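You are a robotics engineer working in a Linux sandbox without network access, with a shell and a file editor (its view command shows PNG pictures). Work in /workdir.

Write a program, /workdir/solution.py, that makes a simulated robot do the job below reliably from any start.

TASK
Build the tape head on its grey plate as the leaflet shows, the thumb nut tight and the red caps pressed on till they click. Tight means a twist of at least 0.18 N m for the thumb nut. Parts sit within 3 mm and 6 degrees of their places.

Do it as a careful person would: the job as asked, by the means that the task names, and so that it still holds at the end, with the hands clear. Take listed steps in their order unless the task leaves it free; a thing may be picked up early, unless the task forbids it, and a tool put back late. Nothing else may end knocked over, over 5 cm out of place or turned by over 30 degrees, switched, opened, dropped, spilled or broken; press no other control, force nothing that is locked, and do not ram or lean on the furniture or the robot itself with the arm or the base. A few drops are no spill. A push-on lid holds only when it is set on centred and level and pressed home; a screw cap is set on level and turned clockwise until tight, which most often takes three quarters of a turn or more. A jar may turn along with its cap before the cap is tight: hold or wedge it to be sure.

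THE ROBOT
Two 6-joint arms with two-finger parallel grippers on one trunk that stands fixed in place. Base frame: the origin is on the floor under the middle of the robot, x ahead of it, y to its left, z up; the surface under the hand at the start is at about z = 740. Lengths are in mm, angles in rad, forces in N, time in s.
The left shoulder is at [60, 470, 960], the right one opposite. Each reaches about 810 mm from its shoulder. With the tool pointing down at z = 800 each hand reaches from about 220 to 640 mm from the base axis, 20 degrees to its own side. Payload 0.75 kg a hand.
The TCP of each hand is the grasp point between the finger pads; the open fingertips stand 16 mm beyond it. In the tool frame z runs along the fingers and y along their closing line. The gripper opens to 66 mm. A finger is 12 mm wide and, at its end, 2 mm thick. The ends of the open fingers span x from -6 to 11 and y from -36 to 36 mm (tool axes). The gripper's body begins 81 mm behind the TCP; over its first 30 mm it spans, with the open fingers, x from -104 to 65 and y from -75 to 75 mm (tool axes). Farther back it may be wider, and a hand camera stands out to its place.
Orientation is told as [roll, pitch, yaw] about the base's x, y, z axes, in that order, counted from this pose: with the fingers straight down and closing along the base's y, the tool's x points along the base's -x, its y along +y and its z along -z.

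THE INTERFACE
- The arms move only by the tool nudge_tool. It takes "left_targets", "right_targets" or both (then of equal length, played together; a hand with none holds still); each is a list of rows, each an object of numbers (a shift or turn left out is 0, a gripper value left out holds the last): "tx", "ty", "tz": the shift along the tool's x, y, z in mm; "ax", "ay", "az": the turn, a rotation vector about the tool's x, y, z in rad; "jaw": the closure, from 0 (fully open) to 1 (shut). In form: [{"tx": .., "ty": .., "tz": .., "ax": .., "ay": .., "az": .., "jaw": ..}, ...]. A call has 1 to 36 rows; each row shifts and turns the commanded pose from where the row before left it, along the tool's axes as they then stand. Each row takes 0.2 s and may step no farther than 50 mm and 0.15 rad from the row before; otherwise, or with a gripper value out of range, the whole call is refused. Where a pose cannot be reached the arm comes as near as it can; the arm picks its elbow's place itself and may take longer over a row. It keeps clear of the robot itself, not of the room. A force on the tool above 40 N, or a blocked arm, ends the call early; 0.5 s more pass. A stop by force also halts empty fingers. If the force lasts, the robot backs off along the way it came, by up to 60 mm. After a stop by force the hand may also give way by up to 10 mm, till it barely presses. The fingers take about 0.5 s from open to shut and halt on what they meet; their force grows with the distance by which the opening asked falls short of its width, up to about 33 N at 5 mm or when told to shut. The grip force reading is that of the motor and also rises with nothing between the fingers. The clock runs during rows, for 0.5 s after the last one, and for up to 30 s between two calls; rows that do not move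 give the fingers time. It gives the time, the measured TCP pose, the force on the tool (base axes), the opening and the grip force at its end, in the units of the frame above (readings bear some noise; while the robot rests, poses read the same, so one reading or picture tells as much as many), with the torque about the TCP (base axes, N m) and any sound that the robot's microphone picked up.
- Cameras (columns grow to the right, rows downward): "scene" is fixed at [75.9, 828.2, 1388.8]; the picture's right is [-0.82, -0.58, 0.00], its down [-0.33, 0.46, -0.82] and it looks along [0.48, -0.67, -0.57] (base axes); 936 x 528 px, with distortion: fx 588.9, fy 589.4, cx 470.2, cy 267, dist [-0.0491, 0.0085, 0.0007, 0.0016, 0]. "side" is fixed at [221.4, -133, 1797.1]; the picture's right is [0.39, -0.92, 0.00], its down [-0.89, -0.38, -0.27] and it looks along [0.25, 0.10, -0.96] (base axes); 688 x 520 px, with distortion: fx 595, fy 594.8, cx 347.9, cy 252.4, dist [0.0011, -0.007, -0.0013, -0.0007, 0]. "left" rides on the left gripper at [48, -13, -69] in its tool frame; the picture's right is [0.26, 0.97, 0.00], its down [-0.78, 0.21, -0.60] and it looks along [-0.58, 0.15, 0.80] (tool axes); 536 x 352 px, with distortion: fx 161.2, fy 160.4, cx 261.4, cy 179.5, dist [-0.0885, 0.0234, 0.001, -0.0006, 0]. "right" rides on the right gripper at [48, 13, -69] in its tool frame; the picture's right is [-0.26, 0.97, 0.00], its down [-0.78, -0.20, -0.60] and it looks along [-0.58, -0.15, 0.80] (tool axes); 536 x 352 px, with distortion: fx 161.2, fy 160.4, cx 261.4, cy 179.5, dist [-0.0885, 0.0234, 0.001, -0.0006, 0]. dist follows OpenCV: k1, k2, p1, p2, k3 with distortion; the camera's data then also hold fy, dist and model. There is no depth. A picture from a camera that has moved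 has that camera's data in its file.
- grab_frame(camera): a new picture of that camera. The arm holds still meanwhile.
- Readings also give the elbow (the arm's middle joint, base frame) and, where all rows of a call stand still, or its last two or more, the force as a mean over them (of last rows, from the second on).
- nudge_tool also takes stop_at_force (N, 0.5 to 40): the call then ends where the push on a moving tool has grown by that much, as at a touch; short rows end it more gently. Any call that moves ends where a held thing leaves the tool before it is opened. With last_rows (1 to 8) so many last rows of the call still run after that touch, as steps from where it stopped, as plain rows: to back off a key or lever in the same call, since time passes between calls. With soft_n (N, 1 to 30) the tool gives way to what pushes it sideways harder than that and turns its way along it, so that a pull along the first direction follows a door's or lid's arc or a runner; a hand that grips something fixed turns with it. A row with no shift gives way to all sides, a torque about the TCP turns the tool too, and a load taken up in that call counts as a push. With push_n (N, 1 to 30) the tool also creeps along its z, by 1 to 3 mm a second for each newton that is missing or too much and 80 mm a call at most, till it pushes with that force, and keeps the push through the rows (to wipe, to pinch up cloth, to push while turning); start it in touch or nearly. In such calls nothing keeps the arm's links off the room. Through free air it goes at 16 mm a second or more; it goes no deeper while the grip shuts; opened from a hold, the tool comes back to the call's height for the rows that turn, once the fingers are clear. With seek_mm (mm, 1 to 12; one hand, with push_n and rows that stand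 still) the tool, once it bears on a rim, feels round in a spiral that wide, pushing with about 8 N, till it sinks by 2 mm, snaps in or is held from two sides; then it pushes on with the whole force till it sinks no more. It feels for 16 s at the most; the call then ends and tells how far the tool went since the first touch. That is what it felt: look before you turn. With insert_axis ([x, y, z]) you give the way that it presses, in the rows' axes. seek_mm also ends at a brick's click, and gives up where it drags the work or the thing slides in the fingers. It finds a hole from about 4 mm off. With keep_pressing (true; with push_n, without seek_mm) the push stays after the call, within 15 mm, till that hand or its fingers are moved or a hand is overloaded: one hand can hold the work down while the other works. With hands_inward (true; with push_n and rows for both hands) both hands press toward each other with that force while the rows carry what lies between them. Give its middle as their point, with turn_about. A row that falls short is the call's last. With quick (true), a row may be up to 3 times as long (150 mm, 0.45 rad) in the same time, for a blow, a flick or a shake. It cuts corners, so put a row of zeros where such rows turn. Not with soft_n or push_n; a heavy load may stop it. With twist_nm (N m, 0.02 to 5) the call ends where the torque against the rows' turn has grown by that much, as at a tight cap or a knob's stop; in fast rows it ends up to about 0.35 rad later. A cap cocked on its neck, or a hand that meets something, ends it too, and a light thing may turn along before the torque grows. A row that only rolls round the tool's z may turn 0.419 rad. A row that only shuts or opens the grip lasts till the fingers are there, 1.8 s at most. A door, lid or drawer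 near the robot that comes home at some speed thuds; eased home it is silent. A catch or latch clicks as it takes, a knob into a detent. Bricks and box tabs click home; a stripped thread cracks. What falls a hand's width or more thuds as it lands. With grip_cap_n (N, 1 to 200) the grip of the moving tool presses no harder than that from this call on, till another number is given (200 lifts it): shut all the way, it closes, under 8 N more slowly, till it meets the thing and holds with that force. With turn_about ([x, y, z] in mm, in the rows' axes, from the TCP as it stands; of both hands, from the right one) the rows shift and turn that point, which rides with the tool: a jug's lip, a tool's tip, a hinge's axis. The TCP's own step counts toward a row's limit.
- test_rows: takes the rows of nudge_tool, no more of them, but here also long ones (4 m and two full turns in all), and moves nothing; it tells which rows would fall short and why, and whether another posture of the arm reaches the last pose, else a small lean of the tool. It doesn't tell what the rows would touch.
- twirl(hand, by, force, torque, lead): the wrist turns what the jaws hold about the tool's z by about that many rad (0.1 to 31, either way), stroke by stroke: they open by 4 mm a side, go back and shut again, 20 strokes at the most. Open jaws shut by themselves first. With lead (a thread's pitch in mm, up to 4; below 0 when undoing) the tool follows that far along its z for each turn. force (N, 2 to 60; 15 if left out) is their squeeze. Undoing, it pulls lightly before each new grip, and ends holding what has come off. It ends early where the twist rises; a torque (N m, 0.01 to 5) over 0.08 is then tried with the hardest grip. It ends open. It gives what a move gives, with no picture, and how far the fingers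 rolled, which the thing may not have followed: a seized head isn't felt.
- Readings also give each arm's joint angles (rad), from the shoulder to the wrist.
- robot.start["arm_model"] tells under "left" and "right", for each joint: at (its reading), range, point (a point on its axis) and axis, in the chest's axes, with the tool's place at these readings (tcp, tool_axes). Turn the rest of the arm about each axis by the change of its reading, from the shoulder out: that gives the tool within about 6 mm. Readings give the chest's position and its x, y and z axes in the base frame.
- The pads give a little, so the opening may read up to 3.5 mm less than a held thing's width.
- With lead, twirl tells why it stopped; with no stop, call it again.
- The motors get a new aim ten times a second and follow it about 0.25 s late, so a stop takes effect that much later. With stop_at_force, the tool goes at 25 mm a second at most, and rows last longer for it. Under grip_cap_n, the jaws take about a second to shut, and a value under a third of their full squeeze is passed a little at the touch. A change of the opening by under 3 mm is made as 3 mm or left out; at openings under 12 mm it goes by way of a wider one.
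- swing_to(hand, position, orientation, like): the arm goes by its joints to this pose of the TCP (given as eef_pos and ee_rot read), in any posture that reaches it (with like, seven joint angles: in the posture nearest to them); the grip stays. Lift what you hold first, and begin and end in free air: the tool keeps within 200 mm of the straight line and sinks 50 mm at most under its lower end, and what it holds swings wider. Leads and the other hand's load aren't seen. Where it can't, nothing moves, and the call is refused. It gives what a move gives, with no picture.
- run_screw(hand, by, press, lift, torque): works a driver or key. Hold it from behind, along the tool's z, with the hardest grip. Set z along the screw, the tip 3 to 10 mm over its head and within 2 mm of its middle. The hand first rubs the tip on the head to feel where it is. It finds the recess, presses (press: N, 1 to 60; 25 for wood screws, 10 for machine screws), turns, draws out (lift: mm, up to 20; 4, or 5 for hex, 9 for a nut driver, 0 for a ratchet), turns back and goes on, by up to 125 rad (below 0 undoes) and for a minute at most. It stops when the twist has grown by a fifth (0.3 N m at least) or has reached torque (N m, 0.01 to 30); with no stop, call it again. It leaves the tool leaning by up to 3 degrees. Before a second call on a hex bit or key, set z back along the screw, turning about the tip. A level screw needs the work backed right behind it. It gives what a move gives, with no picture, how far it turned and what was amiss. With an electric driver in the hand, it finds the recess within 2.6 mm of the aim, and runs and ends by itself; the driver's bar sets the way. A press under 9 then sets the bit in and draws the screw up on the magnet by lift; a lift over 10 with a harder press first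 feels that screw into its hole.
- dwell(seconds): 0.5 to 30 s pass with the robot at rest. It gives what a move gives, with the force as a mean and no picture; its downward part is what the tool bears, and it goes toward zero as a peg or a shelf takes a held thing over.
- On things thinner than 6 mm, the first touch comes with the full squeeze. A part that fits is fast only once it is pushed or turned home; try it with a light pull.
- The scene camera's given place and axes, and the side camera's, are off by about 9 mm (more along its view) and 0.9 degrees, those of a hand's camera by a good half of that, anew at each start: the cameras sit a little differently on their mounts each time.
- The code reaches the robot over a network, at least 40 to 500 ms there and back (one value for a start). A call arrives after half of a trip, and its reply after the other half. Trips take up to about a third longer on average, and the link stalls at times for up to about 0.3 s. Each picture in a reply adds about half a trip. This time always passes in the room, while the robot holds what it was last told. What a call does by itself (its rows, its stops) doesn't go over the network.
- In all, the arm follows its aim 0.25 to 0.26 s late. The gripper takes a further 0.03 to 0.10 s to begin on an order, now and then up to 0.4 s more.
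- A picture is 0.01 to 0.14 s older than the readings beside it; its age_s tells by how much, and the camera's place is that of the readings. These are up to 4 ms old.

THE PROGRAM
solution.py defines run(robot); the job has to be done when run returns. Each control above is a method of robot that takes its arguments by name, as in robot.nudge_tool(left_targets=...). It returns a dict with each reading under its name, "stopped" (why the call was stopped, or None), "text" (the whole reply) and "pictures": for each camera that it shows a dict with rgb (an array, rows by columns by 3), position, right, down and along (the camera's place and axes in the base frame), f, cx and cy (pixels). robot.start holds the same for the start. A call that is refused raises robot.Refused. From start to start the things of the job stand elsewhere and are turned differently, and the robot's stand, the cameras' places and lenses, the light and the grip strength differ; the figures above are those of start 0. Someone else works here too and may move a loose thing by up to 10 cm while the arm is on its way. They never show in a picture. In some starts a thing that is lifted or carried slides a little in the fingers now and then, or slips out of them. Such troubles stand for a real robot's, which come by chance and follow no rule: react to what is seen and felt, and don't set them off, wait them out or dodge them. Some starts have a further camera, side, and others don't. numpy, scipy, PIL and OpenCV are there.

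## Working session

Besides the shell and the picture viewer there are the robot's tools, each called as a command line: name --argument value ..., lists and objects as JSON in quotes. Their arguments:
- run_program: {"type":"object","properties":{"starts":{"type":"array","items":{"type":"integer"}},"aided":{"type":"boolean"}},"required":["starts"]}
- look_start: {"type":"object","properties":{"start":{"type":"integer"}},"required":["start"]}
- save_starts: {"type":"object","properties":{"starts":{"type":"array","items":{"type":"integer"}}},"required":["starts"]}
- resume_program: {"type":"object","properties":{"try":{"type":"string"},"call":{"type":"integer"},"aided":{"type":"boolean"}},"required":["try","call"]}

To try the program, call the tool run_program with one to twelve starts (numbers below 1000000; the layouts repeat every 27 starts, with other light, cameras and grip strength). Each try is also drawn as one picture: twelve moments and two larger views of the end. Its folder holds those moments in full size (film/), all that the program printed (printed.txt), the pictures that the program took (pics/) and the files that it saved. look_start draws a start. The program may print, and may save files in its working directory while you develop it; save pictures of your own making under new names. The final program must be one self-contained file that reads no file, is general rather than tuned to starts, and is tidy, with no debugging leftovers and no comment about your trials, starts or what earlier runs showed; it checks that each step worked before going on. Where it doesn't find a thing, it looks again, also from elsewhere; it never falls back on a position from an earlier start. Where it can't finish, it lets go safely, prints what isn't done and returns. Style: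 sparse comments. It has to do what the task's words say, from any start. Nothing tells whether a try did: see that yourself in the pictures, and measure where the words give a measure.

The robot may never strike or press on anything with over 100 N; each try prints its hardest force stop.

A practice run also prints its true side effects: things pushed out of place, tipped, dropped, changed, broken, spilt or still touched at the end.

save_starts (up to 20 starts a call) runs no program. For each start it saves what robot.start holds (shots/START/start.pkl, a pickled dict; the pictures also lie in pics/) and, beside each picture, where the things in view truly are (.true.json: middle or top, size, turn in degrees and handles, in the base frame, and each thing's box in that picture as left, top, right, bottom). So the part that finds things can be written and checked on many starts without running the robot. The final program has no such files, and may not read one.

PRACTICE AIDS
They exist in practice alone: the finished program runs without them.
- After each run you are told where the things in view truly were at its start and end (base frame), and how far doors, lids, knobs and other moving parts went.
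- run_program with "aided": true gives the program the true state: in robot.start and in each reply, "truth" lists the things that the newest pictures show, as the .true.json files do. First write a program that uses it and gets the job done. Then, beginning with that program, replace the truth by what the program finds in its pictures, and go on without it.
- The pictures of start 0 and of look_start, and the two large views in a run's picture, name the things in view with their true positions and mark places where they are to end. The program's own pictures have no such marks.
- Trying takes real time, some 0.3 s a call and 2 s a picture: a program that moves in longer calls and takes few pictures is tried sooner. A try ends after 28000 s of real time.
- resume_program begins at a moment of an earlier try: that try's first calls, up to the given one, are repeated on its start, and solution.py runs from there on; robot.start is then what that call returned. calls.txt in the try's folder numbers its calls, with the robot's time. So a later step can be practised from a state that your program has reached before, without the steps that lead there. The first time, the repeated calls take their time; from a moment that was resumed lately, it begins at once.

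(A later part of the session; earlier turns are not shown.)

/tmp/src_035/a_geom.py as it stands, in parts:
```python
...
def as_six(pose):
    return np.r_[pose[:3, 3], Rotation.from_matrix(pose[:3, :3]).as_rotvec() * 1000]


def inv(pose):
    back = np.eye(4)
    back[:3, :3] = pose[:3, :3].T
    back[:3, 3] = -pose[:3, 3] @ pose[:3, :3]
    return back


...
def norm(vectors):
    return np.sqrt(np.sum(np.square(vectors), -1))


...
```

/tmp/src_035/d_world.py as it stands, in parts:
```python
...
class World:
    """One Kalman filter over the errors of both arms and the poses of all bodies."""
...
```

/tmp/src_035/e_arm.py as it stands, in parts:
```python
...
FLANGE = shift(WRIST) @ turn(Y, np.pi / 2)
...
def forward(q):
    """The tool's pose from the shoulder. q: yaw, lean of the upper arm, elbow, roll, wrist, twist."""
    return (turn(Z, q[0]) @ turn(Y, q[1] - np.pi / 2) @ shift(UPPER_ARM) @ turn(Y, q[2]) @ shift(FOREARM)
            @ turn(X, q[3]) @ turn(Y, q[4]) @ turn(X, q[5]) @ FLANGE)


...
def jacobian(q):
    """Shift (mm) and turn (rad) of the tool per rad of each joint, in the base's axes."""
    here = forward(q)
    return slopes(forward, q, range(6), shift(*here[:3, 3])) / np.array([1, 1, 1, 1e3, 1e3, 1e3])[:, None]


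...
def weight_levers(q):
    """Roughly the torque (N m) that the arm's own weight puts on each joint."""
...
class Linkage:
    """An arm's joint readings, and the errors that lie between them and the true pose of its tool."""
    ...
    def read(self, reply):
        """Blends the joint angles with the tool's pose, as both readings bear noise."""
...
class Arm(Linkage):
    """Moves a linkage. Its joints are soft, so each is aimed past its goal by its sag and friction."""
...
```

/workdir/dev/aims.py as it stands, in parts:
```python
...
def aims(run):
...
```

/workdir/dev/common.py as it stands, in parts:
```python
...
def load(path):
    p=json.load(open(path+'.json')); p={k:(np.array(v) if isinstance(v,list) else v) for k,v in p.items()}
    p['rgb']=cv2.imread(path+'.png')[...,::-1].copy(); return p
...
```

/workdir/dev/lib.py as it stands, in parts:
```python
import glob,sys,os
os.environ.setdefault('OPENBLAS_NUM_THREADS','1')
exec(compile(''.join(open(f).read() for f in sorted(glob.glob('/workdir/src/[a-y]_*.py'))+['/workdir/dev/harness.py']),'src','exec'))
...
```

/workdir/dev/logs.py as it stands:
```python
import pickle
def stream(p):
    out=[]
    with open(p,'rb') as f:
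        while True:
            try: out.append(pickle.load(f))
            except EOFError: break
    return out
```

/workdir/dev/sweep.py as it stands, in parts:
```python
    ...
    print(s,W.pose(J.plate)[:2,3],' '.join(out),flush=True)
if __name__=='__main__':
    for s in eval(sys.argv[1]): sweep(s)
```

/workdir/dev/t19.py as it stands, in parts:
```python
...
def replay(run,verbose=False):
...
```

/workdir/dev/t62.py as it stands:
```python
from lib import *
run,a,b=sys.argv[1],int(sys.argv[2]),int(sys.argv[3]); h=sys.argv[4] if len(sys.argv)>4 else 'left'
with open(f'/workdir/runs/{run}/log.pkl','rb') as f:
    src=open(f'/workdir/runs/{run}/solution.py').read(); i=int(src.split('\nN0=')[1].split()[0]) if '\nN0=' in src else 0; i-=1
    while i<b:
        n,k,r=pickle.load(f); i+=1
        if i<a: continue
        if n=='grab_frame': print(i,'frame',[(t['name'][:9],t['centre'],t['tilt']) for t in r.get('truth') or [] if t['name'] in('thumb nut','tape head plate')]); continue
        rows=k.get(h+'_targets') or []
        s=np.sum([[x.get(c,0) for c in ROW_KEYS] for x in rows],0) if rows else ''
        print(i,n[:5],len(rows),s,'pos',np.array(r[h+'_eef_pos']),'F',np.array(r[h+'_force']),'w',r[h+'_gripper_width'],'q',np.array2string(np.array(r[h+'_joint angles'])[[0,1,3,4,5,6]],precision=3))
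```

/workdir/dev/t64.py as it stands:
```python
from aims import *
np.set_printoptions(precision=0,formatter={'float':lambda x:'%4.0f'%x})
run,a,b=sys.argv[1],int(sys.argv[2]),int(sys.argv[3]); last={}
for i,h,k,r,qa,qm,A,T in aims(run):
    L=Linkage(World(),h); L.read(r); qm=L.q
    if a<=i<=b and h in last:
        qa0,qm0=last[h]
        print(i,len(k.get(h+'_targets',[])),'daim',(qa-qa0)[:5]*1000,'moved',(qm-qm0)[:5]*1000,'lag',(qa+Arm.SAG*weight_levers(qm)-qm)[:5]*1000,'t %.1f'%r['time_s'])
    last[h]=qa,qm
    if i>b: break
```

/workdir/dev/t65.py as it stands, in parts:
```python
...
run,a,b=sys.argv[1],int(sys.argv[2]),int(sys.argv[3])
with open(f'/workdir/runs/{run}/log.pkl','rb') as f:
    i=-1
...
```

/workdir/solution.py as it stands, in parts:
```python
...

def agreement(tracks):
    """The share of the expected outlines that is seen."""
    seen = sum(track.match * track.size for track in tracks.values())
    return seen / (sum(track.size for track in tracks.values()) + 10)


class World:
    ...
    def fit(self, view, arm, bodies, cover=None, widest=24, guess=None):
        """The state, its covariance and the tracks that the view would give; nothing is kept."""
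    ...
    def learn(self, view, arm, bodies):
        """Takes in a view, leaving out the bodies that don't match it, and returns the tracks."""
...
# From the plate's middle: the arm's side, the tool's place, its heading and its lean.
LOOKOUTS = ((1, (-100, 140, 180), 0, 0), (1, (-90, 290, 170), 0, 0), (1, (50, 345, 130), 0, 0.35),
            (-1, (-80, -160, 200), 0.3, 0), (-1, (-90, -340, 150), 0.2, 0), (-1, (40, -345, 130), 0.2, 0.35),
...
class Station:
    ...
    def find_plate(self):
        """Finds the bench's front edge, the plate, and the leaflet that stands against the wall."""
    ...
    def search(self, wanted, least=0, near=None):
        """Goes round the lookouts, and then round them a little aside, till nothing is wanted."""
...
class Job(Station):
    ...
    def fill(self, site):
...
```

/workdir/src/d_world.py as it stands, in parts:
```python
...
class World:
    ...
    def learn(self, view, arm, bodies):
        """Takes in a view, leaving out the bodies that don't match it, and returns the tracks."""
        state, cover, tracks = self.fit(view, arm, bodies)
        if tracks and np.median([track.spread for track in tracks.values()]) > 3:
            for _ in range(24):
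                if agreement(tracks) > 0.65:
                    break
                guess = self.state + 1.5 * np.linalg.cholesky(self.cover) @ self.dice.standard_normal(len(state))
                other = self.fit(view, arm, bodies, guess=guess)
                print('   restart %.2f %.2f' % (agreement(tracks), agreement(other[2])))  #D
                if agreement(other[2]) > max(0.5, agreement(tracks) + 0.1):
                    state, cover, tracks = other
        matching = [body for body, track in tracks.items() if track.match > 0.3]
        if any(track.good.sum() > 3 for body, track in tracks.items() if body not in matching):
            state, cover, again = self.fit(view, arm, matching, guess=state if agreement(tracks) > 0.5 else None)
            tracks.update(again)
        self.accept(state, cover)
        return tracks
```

```bash
cd /workdir/dev && cat > t66.py <<'E'
from aims import *
np.set_printoptions(formatter={'float':lambda x:'%5.1f'%x})
run,a,b=sys.argv[1],int(sys.argv[2]),int(sys.argv[3])
for i,h,k,r,qa,qm,A,T in aims(run):
    if i>b: break
    if i<a: continue
    L=Linkage(World(),h); L.read(r); qm=L.q
    Jm=jacobian(qm); Jm[:3]/=1000
    tau=-Jm.T@np.r_[r[h+'_force'],r[h+'_moment']]
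    lag=(qa+Arm.SAG*weight_levers(qm)-qm)
    res=lag-tau/Arm.STIFFNESS
    d=as_six(forward(qm+res)@inv(forward(qm))); d[:3]=forward(qm+res)[:3,3]-forward(qm)[:3,3]
    print(i,h[0],'%2d'%len(k.get(h+'_targets',[])),'lag',lag[:5]*1000,'tau/k',(tau/Arm.STIFFNESS*1000)[:5],'res',res[:5]*1000,'q2 %.2f'%qm[2], d[:3])
E
python3 t66.py 036_start200 303 395
```

```text
303 r 27 lag [  7.9 -14.8  11.6  -1.9  -0.4] tau/k [ -1.3   0.9   7.7  -4.7  11.3] res [  9.2 -15.7   3.9   2.8 -11.8] q2 2.09 [  0.2   2.7   2.3]
304 l 25 lag [  2.3  10.3  -4.8  -7.8   1.1] tau/k [  1.4  -4.3 -14.5   4.0 -18.5] res [  0.9  14.6   9.7 -11.8  19.6] q2 1.08 [ -7.5   6.1 -10.9]
305 l  1 lag [  2.5   9.7  -3.5  -4.6   0.9] tau/k [  1.0  -0.8 -11.3  -1.7 -16.4] res [  1.6  10.5   7.8  -2.9  17.3] q2 1.08 [ -4.9   6.0  -8.2]
307 l  7 lag [  5.0  13.3  -2.4  -4.1   0.7] tau/k [ -1.7  10.5   8.2   2.0   3.6] res [  6.7   2.8 -10.7  -6.1  -3.0] q2 1.10 [  4.5  -1.0   1.6]
308 l  5 lag [ -1.3  12.4  -6.2  -6.5   6.8] tau/k [  0.7   8.6   7.3   0.8   3.5] res [ -2.1   3.8 -13.4  -7.3   3.3] q2 1.10 [  0.5  -4.0   1.6]
310 l  3 lag [ -2.8  16.7  -8.6  -2.9   8.8] tau/k [  5.3  10.0   7.9   4.5   3.2] res [ -8.1   6.7 -16.4  -7.4   5.6] q2 1.11 [ -1.9  -6.2   0.9]
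311 l  3 lag [ -1.3  13.8 -15.1  -2.9   4.2] tau/k [ -4.6  -3.6 -14.1  -3.0 -17.9] res [  3.3  17.4  -1.1   0.1  22.0] q2 1.11 [ -3.7   6.8  -9.4]
312 l  3 lag [  2.6  -9.4 -20.4  -2.4   7.9] tau/k [  3.2  -3.1   6.9   4.7  11.8] res [ -0.6  -6.3 -27.3  -7.1  -4.0] q2 1.11 [  6.7  -9.6  11.2]
313 l  2 lag [ -1.0 -11.3 -23.9  -2.0  12.9] tau/k [ -2.3 -11.1  -5.8  -0.7   0.2] res [  1.3  -0.2 -18.1  -1.2  12.7] q2 1.11 [  3.1  -2.6   4.9]
314 l  2 lag [ -1.1 -12.9 -20.4  -3.0   8.4] tau/k [ -2.8 -11.6  -5.3   0.4   1.1] res [  1.8  -1.3 -15.0  -3.4   7.3] q2 1.10 [  3.1  -2.8   4.8]
315 l  1 lag [ -0.6 -11.5 -20.6  -4.4   8.3] tau/k [  3.0   3.6   4.3   4.0   5.0] res [ -3.6 -15.1 -24.9  -8.4   3.3] q2 1.10 [  4.8 -10.4  15.2]
316 l  5 lag [  1.7 -19.8 -16.7   0.6   7.8] tau/k [ -5.5 -13.8  -6.1  -2.4   2.5] res [  7.2  -6.1 -10.5   3.0   5.3] q2 1.09 [  5.7   0.2   6.2]
318 l 16 lag [ -0.8  22.4 -28.6  -0.7   8.6] tau/k [ -2.2  -8.2 -19.4   2.1 -29.1] res [  1.4  30.6  -9.2  -2.7  37.7] q2 0.73 [ -6.1   4.9 -15.4]
320 l  6 lag [ -1.3  25.6 -25.8  -8.6  12.7] tau/k [ -4.6   4.2   2.4  -3.0  -1.3] res [  3.3  21.4 -28.2  -5.6  13.9] q2 0.76 [  2.5  -0.7  -3.8]
321 l  3 lag [  2.6  19.8 -31.6  -5.4   8.8] tau/k [  6.0  -4.6 -16.2   5.6 -28.7] res [ -3.4  24.3 -15.4 -11.0  37.5] q2 0.75 [ -7.1   0.4 -10.0]
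322 l  2 lag [  3.6 -16.1 -17.8  -5.5   2.3] tau/k [  3.3  -8.3  -0.1   5.7   9.9] res [  0.3  -7.7 -17.6 -11.1  -7.6] q2 0.75 [  4.2  -5.5  10.2]
324 l  2 lag [  3.4  -3.9 -17.3  -5.6   8.0] tau/k [  6.5  -0.3   7.9   2.6  15.5] res [ -3.1  -3.7 -25.2  -8.2  -7.5] q2 0.76 [  4.6  -7.6  10.4]
325 l  2 lag [  1.4   7.0 -24.6  -6.1  19.3] tau/k [  1.8   2.5  11.7   2.0  20.7] res [ -0.4   4.6 -36.3  -8.1  -1.4] q2 0.77 [  6.3  -6.8   9.0]
326 l  2 lag [  1.8  20.3 -32.5  -9.3  16.3] tau/k [ -2.5  -8.1 -19.3  -0.1 -29.0] res [  4.3  28.4 -13.2  -9.1  45.2] q2 0.76 [ -6.4   5.8 -13.1]
327 l  2 lag [  1.8   2.3 -18.7  -7.7   4.2] tau/k [  0.3  -2.6  -1.4  -1.7  -0.8] res [  1.5   4.9 -17.3  -6.0   5.0] q2 0.75 [  2.2  -1.9   2.5]
328 l  2 lag [  1.3 -13.5 -13.4  -5.2   9.3] tau/k [ -2.7  -0.9   7.9  -3.9  16.3] res [  4.0 -12.7 -21.4  -1.3  -6.9] q2 0.75 [  7.5  -2.9  14.6]
329 l  5 lag [  1.9 -11.6 -31.3  -4.9  12.3] tau/k [  1.7 -13.7  -6.1   0.1   3.8] res [  0.1   2.1 -25.2  -5.0   8.5] q2 0.71 [  2.7  -3.1   6.7]
331 l 21 lag [  0.7  15.1 -23.7  -3.7   8.3] tau/k [  0.7   0.1 -11.6  -0.8 -17.2] res [ -0.0  14.9 -12.1  -3.0  25.5] q2 1.40 [ -2.9   1.3  -4.7]
333 l  4 lag [ -2.2  18.4 -12.0  -9.5   7.2] tau/k [ -4.2   6.9   5.8  -1.6   1.7] res [  2.0  11.5 -17.8  -7.9   5.6] q2 1.40 [  3.2  -1.6  -1.2]
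334 l  3 lag [ -1.9  16.5 -11.6  -6.5   5.6] tau/k [ -0.8   7.1   5.5  -4.2   1.5] res [ -1.1   9.4 -17.2  -2.3   4.1] q2 1.40 [  3.2  -2.6  -0.4]
335 l  2 lag [ -1.9  16.5 -13.7  -1.2  -2.5] tau/k [ -2.6   4.6  -9.2   1.7 -15.1] res [  0.8  11.8  -4.4  -2.9  12.6] q2 1.40 [ -2.8   1.5  -4.9]
336 l  2 lag [ -2.0  18.4 -12.2  -1.2  -1.2] tau/k [ -5.0  12.5   2.7  -1.9  -6.1] res [  3.0   6.0 -14.9   0.7   4.9] q2 1.40 [  4.0  -0.2   0.7]
337 l  1 lag [ -1.9  13.3 -11.5  -1.1  -0.8] tau/k [ -3.4   3.4  -3.8   0.8  -8.0] res [  1.5   9.8  -7.7  -1.9   7.2] q2 1.40 [ -0.1   0.7  -3.0]
338 l  7 lag [  0.1 -11.6 -20.6  -2.7   9.8] tau/k [  1.2 -13.0  -5.5  -0.3   3.0] res [ -1.1   1.3 -15.0  -2.4   6.8] q2 1.39 [  3.1  -2.6   3.2]
340 l  4 lag [  0.8  -0.8  -8.1  -5.0   5.6] tau/k [  4.6   0.3   9.2   4.4  11.2] res [ -3.8  -1.1 -17.3  -9.3  -5.6] q2 1.39 [  5.3  -6.4   5.4]
341 l  1 lag [  0.9  -0.3  -9.4  -5.0   6.0] tau/k [ -1.3  -0.5   7.3   0.3   9.1] res [  2.1   0.3 -16.7  -5.3  -3.1] q2 1.39 [  6.0  -2.8   4.5]
343 l  8 lag [  1.2  12.9  -8.5  -6.0   0.4] tau/k [  0.9   2.5  -3.6   1.5  -7.4] res [  0.3  10.4  -4.9  -7.5   7.8] q2 1.40 [ -1.8   0.0  -4.0]
344 l  4 lag [  1.0  15.0 -11.3  -6.5  -1.3] tau/k [  0.1   1.3  -7.0   3.5 -11.9] res [  1.0  13.7  -4.3 -10.1  10.6] q2 1.40 [ -3.2   0.7  -5.9]
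346 l  3 lag [  1.2  15.6 -12.4  -8.8   7.4] tau/k [ -1.6   4.0  -1.1  -4.4  -5.7] res [  2.8  11.6 -11.3  -4.4  13.1] q2 1.40 [ -0.0   1.0  -3.2]
347 l  3 lag [  1.3  17.3 -11.2  -8.9  12.0] tau/k [  5.0   5.6  -0.2   3.0  -2.1] res [ -3.6  11.7 -11.1 -11.9  14.0] q2 1.41 [ -2.2  -2.5  -3.3]
348 l  1 lag [ -0.5  15.9 -10.5  -5.1   3.3] tau/k [ -2.1   5.0  -2.3   1.0  -6.8] res [  1.7  10.9  -8.3  -6.1  10.1] q2 1.41 [ -0.9   0.5  -3.5]
349 l  5 lag [ -0.1 -13.7 -19.3  -7.2  15.9] tau/k [  1.8 -10.4   0.2   0.1   8.7] res [ -1.9  -3.2 -19.5  -7.3   7.1] q2 1.40 [  5.0  -4.7   6.5]
351 l 21 lag [ -0.2  25.9 -39.9  -5.2  17.9] tau/k [ -4.6  -9.2 -19.9  -2.4 -29.1] res [  4.4  35.1 -20.0  -2.9  47.0] q2 0.74 [ -4.8   6.2 -14.5]
353 l  4 lag [  3.7  18.4 -21.7  -4.3   1.9] tau/k [  0.7  -6.4 -17.2   4.8 -29.4] res [  3.0  24.8  -4.5  -9.1  31.3] q2 0.73 [ -6.0   4.5 -13.5]
354 l  3 lag [  4.6 -12.3   1.1  -4.6  -6.4] tau/k [  1.4   0.8  11.4   3.1  21.4] res [  3.2 -13.0 -10.2  -7.7 -27.8] q2 0.73 [  7.5  -5.1  11.6]
355 l  4 lag [  3.4  16.9 -10.8  -5.9   8.1] tau/k [  1.7   8.7   6.5   2.1   2.4] res [  1.7   8.2 -17.3  -8.0   5.6] q2 0.76 [  1.7  -1.9   0.5]
357 l  2 lag [ -0.1  -4.6  -7.3  -5.7   1.5] tau/k [ -1.9  -4.8  -3.4  -2.1  -2.7] res [  1.8   0.3  -4.0  -3.6   4.1] q2 0.74 [  0.3   0.2   1.0]
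358 l  2 lag [ -0.5 -14.9   8.0  -5.9 -10.4] tau/k [  1.4   4.7  15.5  -4.4  24.9] res [ -1.9 -19.6  -7.6  -1.5 -35.3] q2 0.74 [  7.6  -7.5  14.9]
359 l  2 lag [ -1.2 -10.8  -4.5  -6.0  -0.1] tau/k [  2.6   4.3  16.5  -2.4  26.7] res [ -3.8 -15.0 -21.0  -3.6 -26.9] q2 0.76 [  8.0  -9.6  16.3]
360 l  2 lag [ -1.9  -5.0 -18.1  -6.2   7.4] tau/k [  6.4 -13.8 -10.4   5.5  -4.8] res [ -8.3   8.7  -7.7 -11.7  12.2] q2 0.76 [ -5.1  -4.8  -3.0]
361 l  2 lag [ -2.8  -6.4 -17.7  -5.8   7.7] tau/k [  1.1   2.5  16.7  -0.2  29.2] res [ -3.9  -8.9 -34.4  -5.7 -21.5] q2 0.76 [  9.0 -10.9  16.9]
362 l  3 lag [ -2.3  20.7 -14.0  -7.6   7.2] tau/k [ -2.0   3.9  -1.7   1.8  -6.3] res [ -0.3  16.7 -12.3  -9.4  13.5] q2 0.77 [ -2.1  -0.8  -6.2]
363 l  3 lag [  0.1  17.2 -15.7 -10.2  -2.0] tau/k [ -5.4   0.6 -10.8  -3.7 -21.1] res [  5.6  16.6  -4.9  -6.5  19.1] q2 0.77 [ -2.3   4.3  -8.5]
364 l  2 lag [ -1.8  19.4  -5.8  -6.1  -0.2] tau/k [  1.9  26.0  18.7  -7.2   9.5] res [ -3.7  -6.6 -24.5   1.2  -9.7] q2 0.77 [  6.1  -6.9  11.9]
365 l 10 lag [  1.7  34.4 -28.5  -6.1  25.1] tau/k [  7.8   4.1  -6.8   5.7 -17.1] res [ -6.1  30.4 -21.7 -11.8  42.3] q2 0.65 [ -8.7  -1.3 -11.0]
366 l  1 lag [  1.5  28.3 -28.5  -4.4  22.4] tau/k [  2.1   6.9   5.0   0.1   3.4] res [ -0.5  21.5 -33.5  -4.5  19.0] q2 0.65 [  1.1  -2.2  -2.3]
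367 l  5 lag [  0.2  -7.3 -33.9  -4.6  13.5] tau/k [ -6.9 -12.4  -4.4  -7.0   6.4] res [  7.1   5.1 -29.5   2.5   7.1] q2 0.61 [  6.7   1.1   6.0]
369 l 13 lag [ -2.1 -10.9 -12.0  -2.4   4.6] tau/k [ -1.1   4.4  20.3  -1.9  35.3] res [ -1.0 -15.3 -32.3  -0.5 -30.7] q2 0.72 [ 11.5  -9.4  20.6]
370 l  1 lag [ -0.9  -9.4 -13.6  -5.9   4.8] tau/k [  2.0   2.5  14.8   2.3  27.0] res [ -2.9 -12.0 -28.4  -8.2 -22.1] q2 0.72 [  7.7  -9.9  16.9]
371 l  6 lag [ -1.2  -5.8 -23.3  -3.1  13.2] tau/k [ -0.8  -3.2   6.3  -3.6  16.7] res [ -0.4  -2.6 -29.6   0.4  -3.5] q2 0.73 [  6.4  -4.9  11.3]
373 l  9 lag [  1.4  41.5 -68.7  -3.8  41.6] tau/k [  2.3  -8.9 -18.2   2.2 -32.4] res [ -0.8  50.4 -50.5  -6.0  74.1] q2 0.46 [ -8.6   4.2 -13.7]
374 l  2 lag [ -4.3  28.9 -40.8   1.7  20.9] tau/k [ -5.2 -11.7 -19.6  -2.4 -33.6] res [  0.8  40.6 -21.2   4.1  54.5] q2 0.42 [ -8.2   7.6 -16.5]
375 l  2 lag [ -3.1   6.2 -50.5  -4.0  25.4] tau/k [ -0.5   7.1  19.3  -0.9  38.7] res [ -2.6  -0.9 -69.8  -3.0 -13.3] q2 0.44 [ 12.8 -12.0  21.9]
376 l  2 lag [  1.2  47.2 -71.7  -4.6  39.4] tau/k [ -0.9  -1.6  -7.7  -2.6 -16.3] res [  2.1  48.8 -64.0  -1.9  55.7] q2 0.46 [ -1.7   2.3  -9.1]
377 l  2 lag [  0.8  50.7 -73.8  -2.8  44.0] tau/k [  0.8   5.1   2.7   1.1   0.0] res [ -0.0  45.6 -76.6  -3.8  44.0] q2 0.46 [  1.8  -2.3  -3.8]
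378 l  3 lag [  0.9  38.6 -58.2  -2.7  25.0] tau/k [  2.4 -12.9 -21.3   6.0 -35.6] res [ -1.5  51.5 -36.8  -8.7  60.6] q2 0.44 [ -9.8   3.9 -17.9]
379 l  8 lag [  8.4 -28.2 -76.1   1.0  25.1] tau/k [  5.8 -76.9 -54.6  19.3 -34.7] res [  2.6  48.8 -21.5 -18.3  59.8] q2 0.40 [-11.5   5.7 -19.6]
381 l 25 lag [ -0.2  17.4   9.5   0.6  -2.2] tau/k [  5.7  -9.1 -10.3   8.6 -12.2] res [ -5.9  26.4  19.8  -8.0  10.0] q2 0.46 [-10.7   1.8 -19.8]
382 l  0 lag [ -1.8   1.8  -5.8   0.1   5.2] tau/k [ -0.8   6.1  11.7  -1.0  20.1] res [ -1.1  -4.3 -17.5   1.0 -14.9] q2 0.46 [  5.7  -4.6   7.0]
383 l  7 lag [  0.1  20.0   3.8   0.2   2.6] tau/k [  1.3   3.2   8.1   0.4  15.5] res [ -1.2  16.8  -4.3  -0.2 -12.9] q2 0.43 [  0.8  -1.5  -8.6]
384 l  0 lag [  0.1  -0.5  -2.3   0.1   5.0] tau/k [ -1.9  -7.7  -9.2  -0.8 -11.8] res [  2.0   7.2   6.9   0.9  16.8] q2 0.44 [ -3.8   4.4  -5.1]
385 l  7 lag [ -0.8 -16.3 -16.5  -0.6  12.6] tau/k [  0.0  -7.8   3.0   2.8  21.3] res [ -0.8  -8.5 -19.5  -3.4  -8.8] q2 0.34 [  4.1  -4.3   9.8]
387 l 21 lag [ -1.2  -3.4  16.0  -2.6  -9.2] tau/k [ -1.3  -8.4 -19.6   2.2 -34.3] res [  0.2   5.0  35.6  -4.8  25.1] q2 0.56 [-11.4   7.6 -12.6]
388 l  1 lag [ -1.1  -4.9  18.2  -2.5  -9.1] tau/k [ -2.2  -7.3 -17.8   1.0 -31.4] res [  1.1   2.5  36.0  -3.6  22.3] q2 0.56 [-10.4   7.7 -11.4]
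389 l  6 lag [  0.2  -5.8   8.6  -2.6  -4.5] tau/k [ -2.3   5.1  10.6  -2.6  16.9] res [  2.4 -10.9  -1.9   0.0 -21.5] q2 0.57 [  5.3  -2.3   6.6]
391 l  7 lag [  0.5 -12.9 -13.1   0.2  10.0] tau/k [  2.1   1.5  18.8   1.9  37.1] res [ -1.6 -14.4 -31.9  -1.7 -27.1] q2 0.67 [ 11.0  -9.8  17.9]
392 l  2 lag [ -3.8  20.7 -17.6   0.2  16.0] tau/k [ -0.2   0.8  -4.1   2.8  -8.9] res [ -3.7  20.0 -13.5  -2.6  24.9] q2 0.66 [ -4.5   0.3  -7.1]
393 l  2 lag [ -3.3  13.2 -14.4  -0.5  10.9] tau/k [ -4.3  -7.6 -17.9  -3.7 -28.1] res [  1.0  20.8   3.5   3.2  39.1] q2 0.66 [ -8.2   7.7 -11.9]
394 l  2 lag [ -1.1 -21.1  -2.2  -0.6  -0.2] tau/k [ -0.0  -8.7  -5.7   1.6  -1.2] res [ -1.1 -12.3   3.4  -2.2   1.0] q2 0.65 [ -0.4  -1.0   5.9]
395 l  1 lag [ -0.4 -20.6  -4.3  -0.4   1.4] tau/k [  1.7   5.7  16.2  -1.2  26.8] res [ -2.1 -26.2 -20.4   0.8 -25.4] q2 0.65 [  9.6  -8.6  21.0]
```

```bash
cd /workdir/dev && cat > t67.py <<'E'
from aims import *
np.set_printoptions(formatter={'float':lambda x:'%5.1f'%x})
for run in sys.argv[1:]:
    print(run); acc=[]; rows=0
    for i,h,k,r,qa,qm,A,T in aims(run):
        if h!='left': continue
        if 'like' in k or r['stopped']:
            print('   ',i,'swing' if 'like' in k else 'stop'); acc=[]; rows=0; continue
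        rows+=len(k['left_targets'])
        q=qa+Arm.SAG*weight_levers(qm)
        wa,wm=(forward(x)@inv(FLANGE) for x in (q,qm))
        rad=norm(wa[:3,3])-norm(wm[:3,3])
        d=as_six(forward(q)@inv(forward(qm))); d[:3]=forward(q)[:3,3]-forward(qm)[:3,3]
        acc.append(np.r_[d,rad])
        if len(acc)==30: print('   ',i,'rows',rows,np.mean(acc,0)); acc=[]
E
python3 t67.py 036_start200 036_start180 036_start210 036_start175
```

```text
036_start200
    2 swing
    60 rows 241 [  0.4   0.0  -1.0  -1.3  -0.1  -1.4   0.0]
    95 rows 390 [ -0.2  -0.1  -3.2   2.5   5.5  -1.7   0.9]
    129 rows 523 [  0.1   0.1  -3.2   0.1   4.4  -0.4   0.6]
    195 rows 692 [  0.7  -1.9   1.4  -4.3   1.6   0.4   1.5]
    255 rows 824 [  1.0  -1.0  -0.3  -2.5   2.4  -1.3   1.3]
    314 rows 970 [  1.0  -2.1   1.3  -4.6   1.0  -3.9   1.8]
    354 rows 1115 [  2.3  -2.0   1.6  -5.7  -0.7  -2.3   2.6]
    381 stop
    382 swing
    383 stop
    384 swing
    419 rows 180 [  1.0  -0.5   3.8  -4.5  -3.4  -2.8   0.6]
    452 rows 346 [  0.5  -0.1   1.4  -1.0  -0.7  -1.8   0.4]
    471 stop
    475 swing
    483 swing
    518 rows 130 [  0.4  -0.3  -2.0   0.3  -0.4  -0.6   0.4]
    575 rows 283 [  0.8  -0.3  -1.1  -0.8  -1.0   0.6   0.4]
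    703 rows 450 [  0.5  -0.4   2.6  -2.2  -5.9  -0.0  -0.1]
036_start180
    2 swing
    52 rows 224 [  0.6  -0.4  -1.8  -0.4   0.6   0.5   0.4]
    87 rows 368 [ -0.7   0.8  -4.4   3.3   6.0   0.2   0.0]
    121 rows 499 [  1.3  -0.2  -3.8  -0.1   3.9   1.5   1.4]
    181 rows 672 [  0.4  -0.9  -1.4  -2.0   3.5   0.4   1.1]
    243 rows 824 [ -0.4   0.0  -4.3   1.3   5.8  -2.3   0.2]
    314 rows 979 [ -0.5  -0.1  -0.8  -3.4   1.5  -3.1  -0.5]
    348 rows 1120 [  0.6  -0.0   1.2  -4.3  -1.7  -2.6  -0.1]
    382 rows 1297 [ -0.0  -0.4   0.3  -2.8   0.7  -3.1  -0.0]
    407 stop
    411 swing
    421 swing
    492 rows 158 [  0.4   0.3  -0.7   0.4  -0.4   2.2   0.3]
    600 rows 314 [ -0.4   0.1  -2.8   2.0   4.9   1.7   0.5]
036_start210
    2 swing
    50 rows 194 [  0.3   0.1  -1.3   0.4   0.6   1.6   0.2]
    86 rows 353 [  0.2  -0.1  -2.7   1.4   1.9   0.8   0.4]
    121 rows 504 [  0.1   0.5  -3.3   3.2   3.3  -0.6   0.4]
    283 rows 642 [  0.8  -0.3   0.3  -0.2  -2.8  -1.0   0.6]
    317 rows 758 [  1.0  -0.6   1.0  -1.3  -2.0   1.0   1.0]
    350 rows 906 [  0.2  -0.5   0.8   0.7  -0.5   0.3   0.6]
    383 rows 1082 [  0.6  -1.2   1.8  -1.9  -3.1   1.6   0.8]
    395 stop
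    399 swing
    411 swing
    595 rows 146 [ -1.3   0.2  -2.1   0.4   3.7   0.6  -0.5]
036_start175
    2 swing
    50 rows 202 [  0.7  -0.7  -1.7   0.4   1.5   0.6   0.8]
    86 rows 352 [  0.8  -0.1  -2.9   2.3   4.3   1.8   1.3]
    113 stop
    115 swing
    152 rows 130 [  0.8   0.5  -1.3  -0.2  -0.2   1.7   0.5]
    210 rows 295 [  0.4  -0.0  -0.7   0.4  -1.7   2.6   0.1]
    270 rows 468 [  0.2   0.1  -0.9   0.1  -1.1   1.4  -0.0]
    350 rows 627 [ -0.5   0.2  -3.3   2.7   1.4   1.2  -0.2]
    383 rows 761 [ -0.7   0.0   0.3   0.0  -2.2   0.1  -0.8]
    417 rows 917 [ -0.2   0.7   0.3  -0.0  -3.1   2.7  -1.0]
    450 rows 1083 [ -0.5  -0.1   1.1  -1.6  -4.9   1.4  -1.1]
    460 stop
    464 swing
    483 swing
    518 rows 113 [ -0.5   0.6  -2.6   1.7   1.4   0.0  -0.6]
    633 rows 267 [ -0.4   0.0  -0.3  -1.1   0.9  -0.7  -0.1]
```

```bash
cd /workdir/dev && nproc && grep -n -B6 "TROUBLE Stopped('the hand" ../runs/036_start180/debug.txt | cut -c1-160; grep -n -B4 "TROUBLE Stopped('the hand" ../runs/032_start14[38]/debug.txt | cut -c1-190
```

```text
2
196-255 look left [-0.07  0.04 -0.19 -0.64  0.48  0.39] plate:112/0.94 leaflet:60/0.94 wiper:11/0.89 hub:24/0.95 sleeve:29/1.00 roll:108/0.87 disc:132/0.97
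197-seated [ 0.04  0.14 -0.67 -0.37  0.02 -0.  ] 29 1.00
198-CHECKPOINT 255 thumb nut t 408.9 363.6
199-PLAN thumb nut 2.5 right 0.0 False 0.876733235494673 (array([362.7, -60. ]), np.float64(0.0)) 0.9348301014999133
200-259 look right [-0.26  0.43  0.18 -0.31  0.84  0.96] plate:161/0.68 leaflet:3/1.00 wall:2/0.94 roller:65/0.97 hub:13/0.24 sleeve:6/0.54 roll:12/0.78 roller:
201-262 look right [-0.16  0.16  0.41 -0.17  0.4   1.9 ] plate:206/0.72 leaflet:0/0.00 roller:58/0.90 hub:12/0.14 roll:14/0.61 roller:34/1.00 nut:38/1.00 disc:2
202:TROUBLE Stopped('the hand does not get to its place')
--
329-   load [(66, np.float64(0.54)), (83, np.float64(0.59))]
330-517 look right [ 0.14 -0.59  0.18  1.68  1.06  2.23] plate:109/0.91 leaflet:70/0.46 roller:46/0.71 roller:66/0.54 hub:44/0.44 sleeve:1/0.00 roll:47/0.86 rol
331-     held [ 1.32 -0.07  0.    0.76 -4.64  0.  ] w 23.8 [523.86 -19.07 849.94] [([522.0, -22.0, 850.0], 1), ([527.0, 50.0, 783.0], 0)]
332-   load [(67, np.float64(0.52)), (78, np.float64(0.55))]
333-521 look right [ 0.34  0.   -0.01  0.23  1.16  0.45] plate:85/0.92 leaflet:67/0.45 roller:41/0.73 roller:66/0.52 hub:45/0.41 roll:38/0.82 roller:86/0.92 dis
334-     held [ 1.4  -0.08 -0.07  1.   -2.48 -0.  ] w 23.8 [521.62 -16.55 834.47] [([520.0, -20.0, 835.0], 1), ([527.0, 50.0, 783.0], 0)]
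335:TROUBLE Stopped('the hand does not get to its place')
../runs/032_start143/debug.txt-234-328 look left [ 0.08  0.08 -0.2  -0.64  0.18  0.66] plate:45/0.93 leaflet:23/1.00 roller:49/0.96 hub:23/0.74 nut:37/0.61 roll:75/0.83 disc:91/1.00
../runs/032_start143/debug.txt-235-regrip [ 1.73 -0.89  0.24] 85.83983645081561 [ 8.91  4.76 -5.32] 1.16585208737228
../runs/032_start143/debug.txt-236-   <336 nudge_tool> stopped in row 4 (left hand): the torque grew by the amount asked; the commanded pose is now the measured one
../runs/032_start143/debug.txt-237-339 look left [ 0.26 -0.11  0.02  0.13 -0.85  4.13] plate:66/0.92 leaflet:57/0.95 wall:4/0.84 roller:63/0.98 hub:24/0.85 nut:38/0.72 roll:71/0.88 disc:91/0
../runs/032_start143/debug.txt:238:TROUBLE Stopped('the hand does not get to its place')
--
../runs/032_start148/debug.txt-235-333 look left [-0.22 -0.11 -0.33  1.05 -1.3  -2.32] plate:61/0.89 leaflet:23/1.00 roller:82/0.97 hub:28/0.81 cap:40/0.88 roll:89/0.79 nut:40/0.91 disc:109/
../runs/032_start148/debug.txt-236-regrip [-0.75  0.18  0.24] 92.61307986261389 [ 0.44 -0.69 -0.78] 0.9193225570708677
../runs/032_start148/debug.txt-237-stroke 0.04170936162067999 [-1.32 -0.82 14.23] 28.3 [-0.2 -1.7  4.6]
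../runs/032_start148/debug.txt-238-344 look left [-0.29 -0.07  0.24 -0.79  0.01 -2.69] plate:43/0.97 leaflet:22/0.89 roller:59/0.96 hub:26/0.86 cap:48/0.88 roll:70/0.78 nut:38/0.91 disc:87/0
../runs/032_start148/debug.txt:239:TROUBLE Stopped('the hand does not get to its place')
```

```bash
cd /workdir/dev && cat > t68.py <<'E'
from lib import *
import re
out=[]
for d in sorted(glob.glob('/workdir/runs/03[456]_start*')):
    L=[l for l in open(d+'/calls.txt')]
    if d.endswith('200'): print(L[:6])
    for a,b in zip(L[4:],L[5:]):
        if 'swing_to' in b: out.append((d[-12:],a.strip()[:50],b.strip()[:50]))
for o in out[:12]: print(o)
print(len(out))
E
python3 t68.py
```

```text
['1 1.9 s swing_to\n', '2 3.3 s swing_to\n', '3 3.4 s grab_frame\n', '4 7.1 s nudge_tool\n', '5 7.2 s grab_frame\n', '6 13.3 s nudge_tool\n']
['1 1.8 s swing_to\n', '2 3.3 s swing_to\n', '3 3.4 s grab_frame\n', '4 7.1 s nudge_tool\n', '5 7.1 s grab_frame\n', '6 13.4 s nudge_tool\n']
('034_start160', '356 585.3 s grab_frame', '357 586.4 s swing_to')
('034_start160', '366 595.2 s nudge_tool', '367 596.1 s swing_to')
('034_start161', '398 794.9 s grab_frame', '399 796.5 s swing_to')
('034_start161', '407 806.6 s nudge_tool', '408 807.8 s swing_to')
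('034_start162', '392 689.4 s grab_frame', '393 690.6 s swing_to')
('034_start162', '405 704.7 s nudge_tool', '406 705.7 s swing_to')
('034_start163', '384 626.3 s grab_frame', '385 627.3 s swing_to')
('034_start163', '398 639.3 s nudge_tool', '399 640.1 s swing_to')
('034_start164', '409 810.7 s grab_frame', '410 812.2 s swing_to')
('034_start164', '427 834.5 s nudge_tool', '428 835.6 s swing_to')
('034_start165', '378 754.1 s grab_frame', '379 755.7 s swing_to')
('034_start165', '388 766.5 s nudge_tool', '389 767.6 s swing_to')
82
```

```bash
cd /workdir/dev && python3 t64.py 036_start180 257 270; python3 t62.py 036_start180 257 270 right | cut -c1-170; echo; python3 t64.py 036_start180 516 528; python3 t62.py 036_start180 516 528 right | cut -c1-170; echo; python3 t64.py 032_start143 337 347; echo;  python3 t64.py 032_start148 342 351
```

```text
257 24 daim [ 569  967 -588    4 -360] moved [ 563  964 -588    9 -344] lag [  -3    1    3    0   -6] t 422.1
258 1 daim [   0    0    0    0    0] moved [  -0    0   -0   -0   -0] lag [  -3    1    3    0   -6] t 423.6
260 7 daim [ -13   46   18   -9  -65] moved [ -10   45    7   -7  -54] lag [  -5    2   15   -2  -17] t 426.2
261 5 daim [   9   26    9    5  -38] moved [   3   24   14    0  -47] lag [   0    4   10    3   -8] t 427.9
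263 3 daim [  -1   12   -9    1   -6] moved [   1    8    0   -0  -16] lag [  -1    8    1    5    2] t 429.6
264 3 daim [  -1   10   -2    2   11] moved [   0    9   -0    1    9] lag [  -2    9   -2    5    4] t 430.8
265 2 daim [  -0    2   -2   -1  -10] moved [  -0    2    0    0   -5] lag [  -3    9   -4    4   -1] t 431.9
266 2 daim [   0   -9   -2   -1    5] moved [   0    0   -0   -0    1] lag [  -3   -0   -6    4    3] t 432.9
267 2 daim [  -0   -0   -2    1   -2] moved [  -0   -0  -11   -0    9] lag [  -3   -0    2    4   -8] t 433.9
268 2 daim [   0    2   15    0   -2] moved [  -0    1   16    4   -9] lag [  -2    1    1    1   -1] t 434.9
269 12 daim [  -3 -180  -39    0  205] moved [  -1 -158  -30   -4  199] lag [  -4  -22   -7    5    5] t 437.9
257 nudge 24 [-140.32  226.81  202.81   -0.15    0.05   -0.87] pos [ 338.4 -132.1  805.3] F [-3.8 -6.   2.7] w 42.4 q [0.874 0.532 1.695 0.023 0.932 0.009]
258 nudge 1 [0 0 0 0 0 0] pos [ 338.5 -132.1  805.3] F [ 0.   0.4 -0.6] w 50.4 q [0.874 0.532 1.695 0.023 0.932 0.009]
259 frame [('thumb nut', [341.0, -134.0, 748.0], 0), ('tape head', [485.0, 78.0, 789.0], 0)]
260 nudge 7 [ 1.29 -7.61 24.29  0.01 -0.    0.01] pos [ 343.3 -135.2  784. ] F [-1.2 -0.4  3.4] w 50.4 q [0.864 0.578 1.702 0.016 0.878 0.002]
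261 nudge 5 [ 0.74  4.59 13.33 -0.   -0.   -0.  ] pos [ 341.8 -134.6  770.4] F [1.3 0.5 3.9] w 50.4 q [0.867 0.602 1.716 0.016 0.831 0.005]
262 frame [('thumb nut', [341.0, -134.0, 748.0], 0), ('tape head', [485.0, 78.0, 789.0], 0)]
263 nudge 3 [-2.42 -0.14  3.2  -0.   -0.    0.  ] pos [ 342.5 -133.2  766.8] F [ 0.5 -0.7  3.1] w 50.4 q [0.867 0.609 1.716 0.016 0.815 0.007]
264 nudge 3 [ 3.27 -0.43  3.99 -0.    0.02 -0.  ] pos [ 340.  -135.4  763.1] F [-2.3 -1.9  2.9] w 50.4 q [0.867 0.618 1.716 0.017 0.824 0.005]
265 nudge 2 [-2.64 -0.35  0.35  0.   -0.01  0.  ] pos [ 340.3 -135.   762. ] F [-1.1 -1.3  3.3] w 50.4 q [0.867 0.62  1.716 0.017 0.819 0.009]
266 nudge 2 [-1.64  0.18 -4.57  0.   -0.01 -0.01] pos [ 340.3 -135.2  762. ] F [-3.9 -4.6 -0.1] w 50.4 q [0.867 0.62  1.716 0.017 0.82  0.01 ]
267 nudge 2 [-1.52  0.07 -0.72 -0.   -0.01 -0.  ] pos [ 341.9 -133.3  764.6] F [-4.6 -5.9  0.9] w 50.4 q [0.867 0.62  1.705 0.017 0.829 0.003]
268 nudge 2 [ 5.96 -0.12  4.03  0.    0.01  0.01] pos [ 338.7 -136.5  760.9] F [ 4.1  4.3 -0.8] w 50.4 q [0.867 0.621 1.721 0.021 0.82  0.   ]
269 nudge 12 [ -1.28   1.03 -88.29  -0.    -0.01  -0.01] pos [ 337.4 -139.   837.3] F [ 1.6  0.8 -5.9] w 50.4 q [0.866 0.463 1.691 0.017 1.019 0.007]
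270 frame [('thumb nut', [341.0, -134.0, 748.0], 0), ('tape head', [485.0, 78.0, 789.0], 0)]

516 22 daim [ -17  384 -976  702  317] moved [ -16  370 -989  693  337] lag [  -8    1   18   10  -16] t 829.5
518 5 daim [   8  -11   34   11  -47] moved [  -0    1   22   18  -43] lag [  -0  -10   30    3  -20] t 831.6
519 5 daim [   1   18   16  -12  -16] moved [   0    7   19  -11  -20] lag [   1    1   26    3  -16] t 833.2
520 2 daim [   1    2    3    9   -5] moved [   2    0    0    2    0] lag [  -1    3   29   10  -22] t 834.2
522 2 daim [  -7    2    8    3  -14] moved [   1    2    4    2   -8] lag [  -8    3   33   10  -27] t 835.6
523 2 daim [  -2   -4    4    0   -5] moved [  -1   -1    8    0   -7] lag [  -9    0   28   10  -24] t 836.7
524 2 daim [   1    4  -15   -0   13] moved [   0    1   -0    1   -0] lag [  -8    3   14    9  -10] t 837.7
525 2 daim [  -1   -7   -3   -2    2] moved [  -2    0   -1   -0    4] lag [  -8   -5   13    7  -12] t 838.7
526 2 daim [   6   -3   -2    0  -14] moved [  -0    0   -4    0  -16] lag [  -2   -8   15    7  -11] t 839.7
527 7 daim [  -4  -54  -56   -0  101] moved [  -1  -33  -50   -0   96] lag [  -5  -29    9    7   -6] t 841.7
516 nudge 22 [-140.06  167.28    3.57   -0.42    0.04   -0.87] pos [521.1 -25.5 867.4] F [-12.3 -11.5  -0.4] w 23.8 q [0.766 0.853 0.929 0.005 0.937 0.016]
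517 frame [('thumb nut', [485.0, 138.0, 834.0], 0), ('tape head', [485.0, 78.0, 789.0], 0)]
518 nudge 5 [ 0.24  6.44  2.24 -0.01 -0.02 -0.01] pos [520.8 -22.1 862. ] F [6.9 6.2 0.4] w 23.8 q [0.766 0.853 0.951 0.023 0.894 0.   ]
519 nudge 5 [ 9.61 -1.22 13.05  0.01  0.02  0.  ] pos [520.2 -24.6 852.2] F [-3.7 -4.1  0.9] w 23.8 q [0.766 0.86  0.97  0.012 0.874 0.012]
520 nudge 2 [ 0.91  1.95  1.86 -0.01 -0.   -0.  ] pos [518.9 -23.4 852. ] F [-1.9 -1.3  3. ] w 23.8 q [0.768 0.86  0.97  0.014 0.874 0.009]
521 frame [('thumb nut', [485.0, 138.0, 834.0], 0), ('tape head', [485.0, 78.0, 789.0], 0)]
522 nudge 2 [ 1.13 -3.96  2.87  0.   -0.    0.01] pos [518.8 -22.5 850.2] F [1.4 0.9 3.1] w 23.8 q [0.77  0.862 0.974 0.016 0.866 0.007]
523 nudge 2 [-1.01 -0.92 -1.27  0.   -0.01  0.  ] pos [518.6 -23.  848.1] F [2.7 3.2 2.8] w 23.8 q [0.768 0.862 0.983 0.016 0.859 0.01 ]
524 nudge 2 [-1.74  0.48 -1.28 -0.    0.   -0.  ] pos [518.4 -22.9 847.9] F [-5.9 -5.6  0. ] w 23.8 q [0.768 0.864 0.983 0.017 0.859 0.01 ]
525 nudge 2 [-3.4  -0.84 -4.4   0.   -0.01 -0.  ] pos [518.7 -24.3 847.8] F [-7.9 -6.3 -1.7] w 23.8 q [0.766 0.864 0.981 0.017 0.862 0.007]
526 nudge 2 [-4.58  3.69 -2.01 -0.   -0.02 -0.  ] pos [521.8 -21.5 850.6] F [ 3.9  3.9 -0.6] w 23.8 q [0.766 0.864 0.977 0.017 0.846 0.007]
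527 nudge 7 [-21.44  -1.15 -41.85   0.    -0.01  -0.  ] pos [520.6 -23.1 882. ] F [ 3.   3.1 -5.7] w 23.8 q [0.766 0.831 0.927 0.017 0.942 0.007]
528 frame [('thumb nut', [485.0, 138.0, 834.0], 0), ('tape head', [485.0, 78.0, 789.0], 0)]

337 1 daim [   0    0    0    0    0] moved [   0   -0   -0    2   -0] lag [  -0   16    7   -2    1] t 583.4
338 1 daim [   0    0    0    0    0] moved [   0    0    0   -2   -0] lag [  -0   16    7   -0    1] t 584.4
340 0 daim [   0  -16   -7    0   -1] moved [  -0    0    0   -0    0] lag [   0   -0   -0    0   -0] t 585.9
341 2 daim [   7   -3    4   -3   -3] moved [   6   -0   -0   -5   -2] lag [   1   -3    4    2   -1] t 587.1
342 2 daim [  -9    0   -2    4    5] moved [  -5   -0    4    3   -3] lag [  -3   -2   -1    3    7] t 588.2
343 2 daim [   7    5   -5   -1    8] moved [   0    0    0    0    8] lag [   5    2   -6    2    7] t 589.5
344 2 daim [   2    1   -5   -0    1] moved [   3    0   -2   -0    4] lag [   4    3   -9    2    4] t 590.6
345 2 daim [  -4    1   -3    0  -11] moved [   0    0   -7    0   -4] lag [   0    4   -5    2   -4] t 592.0
346 2 daim [  -0   -1   22   -0    9] moved [  -0   -0   15    4    1] lag [   0    3    1   -2    4] t 593.1
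347 8 daim [  -0  -96  -76    4  134] moved [  -1  -74  -63    1  133] lag [   0  -19  -11    0    4] t 595.5

342 1 daim [   0    0    0    0    0] moved [   5    0   -0   -1   -4] lag [  -3    7  -13   -2    3] t 621.9
343 12 daim [   0   -0    0   -0    0] moved [  -0   -0    0    2   -9] lag [  -3    7  -14   -4   12] t 625.1
345 2 daim [  -4  -25   14    1   -7] moved [  -0    0    2   -0   -1] lag [  -7  -18   -2   -3    6] t 627.0
346 2 daim [  -3  -10   12    0   -9] moved [  -6  -15   21   -0  -16] lag [  -4  -13  -10   -3   13] t 628.2
347 2 daim [   7   34  -26    0   15] moved [   3    1   -5    0    3] lag [  -0   20  -31   -3   25] t 629.5
348 2 daim [  -6    2   24   -0   -0] moved [  -3    8    5    2    7] lag [  -4   13  -12   -5   17] t 630.7
349 3 daim [   5  -35  -24   -1  -12] moved [   2  -10   -6   -4  -15] lag [  -1  -11  -30   -2   21] t 632.1
350 3 daim [  -3   31   22    2   12] moved [   0    9    9    4   14] lag [  -4   11  -18   -4   18] t 633.5
351 7 daim [   1  -74  -85   -0  120] moved [   0  -43  -92   -1  132] lag [  -2  -20  -11   -3    6] t 635.7
```

```bash
cd /workdir/dev && cat > t68.py <<'E'
from lib import *
out=[]
for d in sorted(glob.glob('/workdir/runs/0[23]*_start*')):
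    if not os.path.exists(d+'/calls.txt'): continue
    L=[l.split() for l in open(d+'/calls.txt')]
    for a,b in zip(L[4:],L[5:]):
        if 'swing_to' in b: out.append(float(b[1])-float(a[1]))
print(len(out),np.percentile(out,[0,10,50,90,99,100]))
E
python3 t68.py
```

```text
175 [0.7  0.8  1.   1.36 1.65 2.1 ]
```

```bash
cd /workdir/dev && cat > replay.py <<'E'
# replay.py RUN.. : replays logged runs with the source they ran with, printing a shadow statistic for a slid plate
import sys,os,pickle
os.environ.setdefault('OPENBLAS_NUM_THREADS','1')
for run in sys.argv[1:]:
    src=open(f'/workdir/runs/{run}/solution.py').read(); G={'__name__':'sol'}; exec(compile(src,'sol','exec'),G)
    G['print']=lambda *a,**k:None
    np=G['np']; f=open(f'/workdir/runs/{run}/log.pkl','rb')
    class Refused(Exception): pass
    class R:
        start=pickle.load(f)[2]; n=0
        def __getattr__(s,name):
            def call(**k):
                n,kk,r=pickle.load(f); R.n+=1
                assert n==name,(R.n,n,name)
                return r
            return call
    R.Refused=Refused
    J=G['Job'](R()); W=J.world; learn=W.learn
    def spy(view,arm,bodies):
        if J.area is not None:
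            cover=W.cover.copy(); p=J.plate; cover[p.slots,p.slots]+=np.square((6,6,0,0,0,40))
            bs=[b for b in W.bodies if p in (b,b.parent)]
            fits=[W.fit(view,arm,bs,o) for o in (None,cover)]
            g=[sum(t.good.sum() for t in x[2].values()) for x in fits]; a=[G['agreement'](x[2]) for x in fits]
            print(run,R.n,sum(s.done for s in J.sites),g[0],g[1],'%.2f %.2f'%tuple(a),np.round((fits[1][0]-W.state)[p.slots][[0,1,5]],1),flush=True)
        return learn(view,arm,bodies)
    W.learn=spy
    try:
        J.find_plate(); J.search(J.missing,least=len(G['LOOKOUTS']))
        for s in J.sites: J.fill(s)
    except Exception as e: print('END',run,repr(e))
E
(time python3 replay.py 036_start173 036_start180 036_start175 > /tmp/rp1.txt) 2>&1 | grep real & (time python3 replay.py 036_start200 036_start210 036_start177 > /tmp/rp2.txt) 2>&1 | grep real; wait; wc -l /tmp/rp?.txt; grep END /tmp/rp?.txt; cat /tmp/rp?.txt | awk '$5>1.15*$4+4'
```

```text
real	4m11.177s
real	4m50.514s
  386 /tmp/rp1.txt
  358 /tmp/rp2.txt
  744 total
036_start173 226 4 23 34 0.06 0.22 [  0.4   0.9 -23.5]
036_start173 250 4 24 40 0.00 0.56 [2.7 0.5 0.2]
036_start173 344 5 41 217 0.11 0.79 [-2.7  1.3 19.2]
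036_start173 353 5 45 228 0.11 0.81 [-2.8  1.2 21.2]
036_start173 364 5 43 231 0.08 0.78 [-3.2  1.3 20.2]
036_start173 371 5 49 231 0.09 0.76 [-3.   0.9 24.4]
036_start173 382 5 62 233 0.16 0.78 [-2.8  1.6 21.3]
036_start173 393 5 50 227 0.12 0.73 [-2.8  1.4 22.3]
036_start173 404 5 101 235 0.30 0.78 [-2.1  1.7 15.7]
036_start173 415 5 57 181 0.20 0.68 [-2.3  1.7 16.8]
036_start200 286 5 14 34 0.02 0.58 [0.7 2.6 4.9]
036_start200 386 5 30 287 0.05 0.84 [-13.5   5.9 111.2]
036_start200 586 8 22 32 0.31 0.50 [-1.9  0.  -9.7]
```

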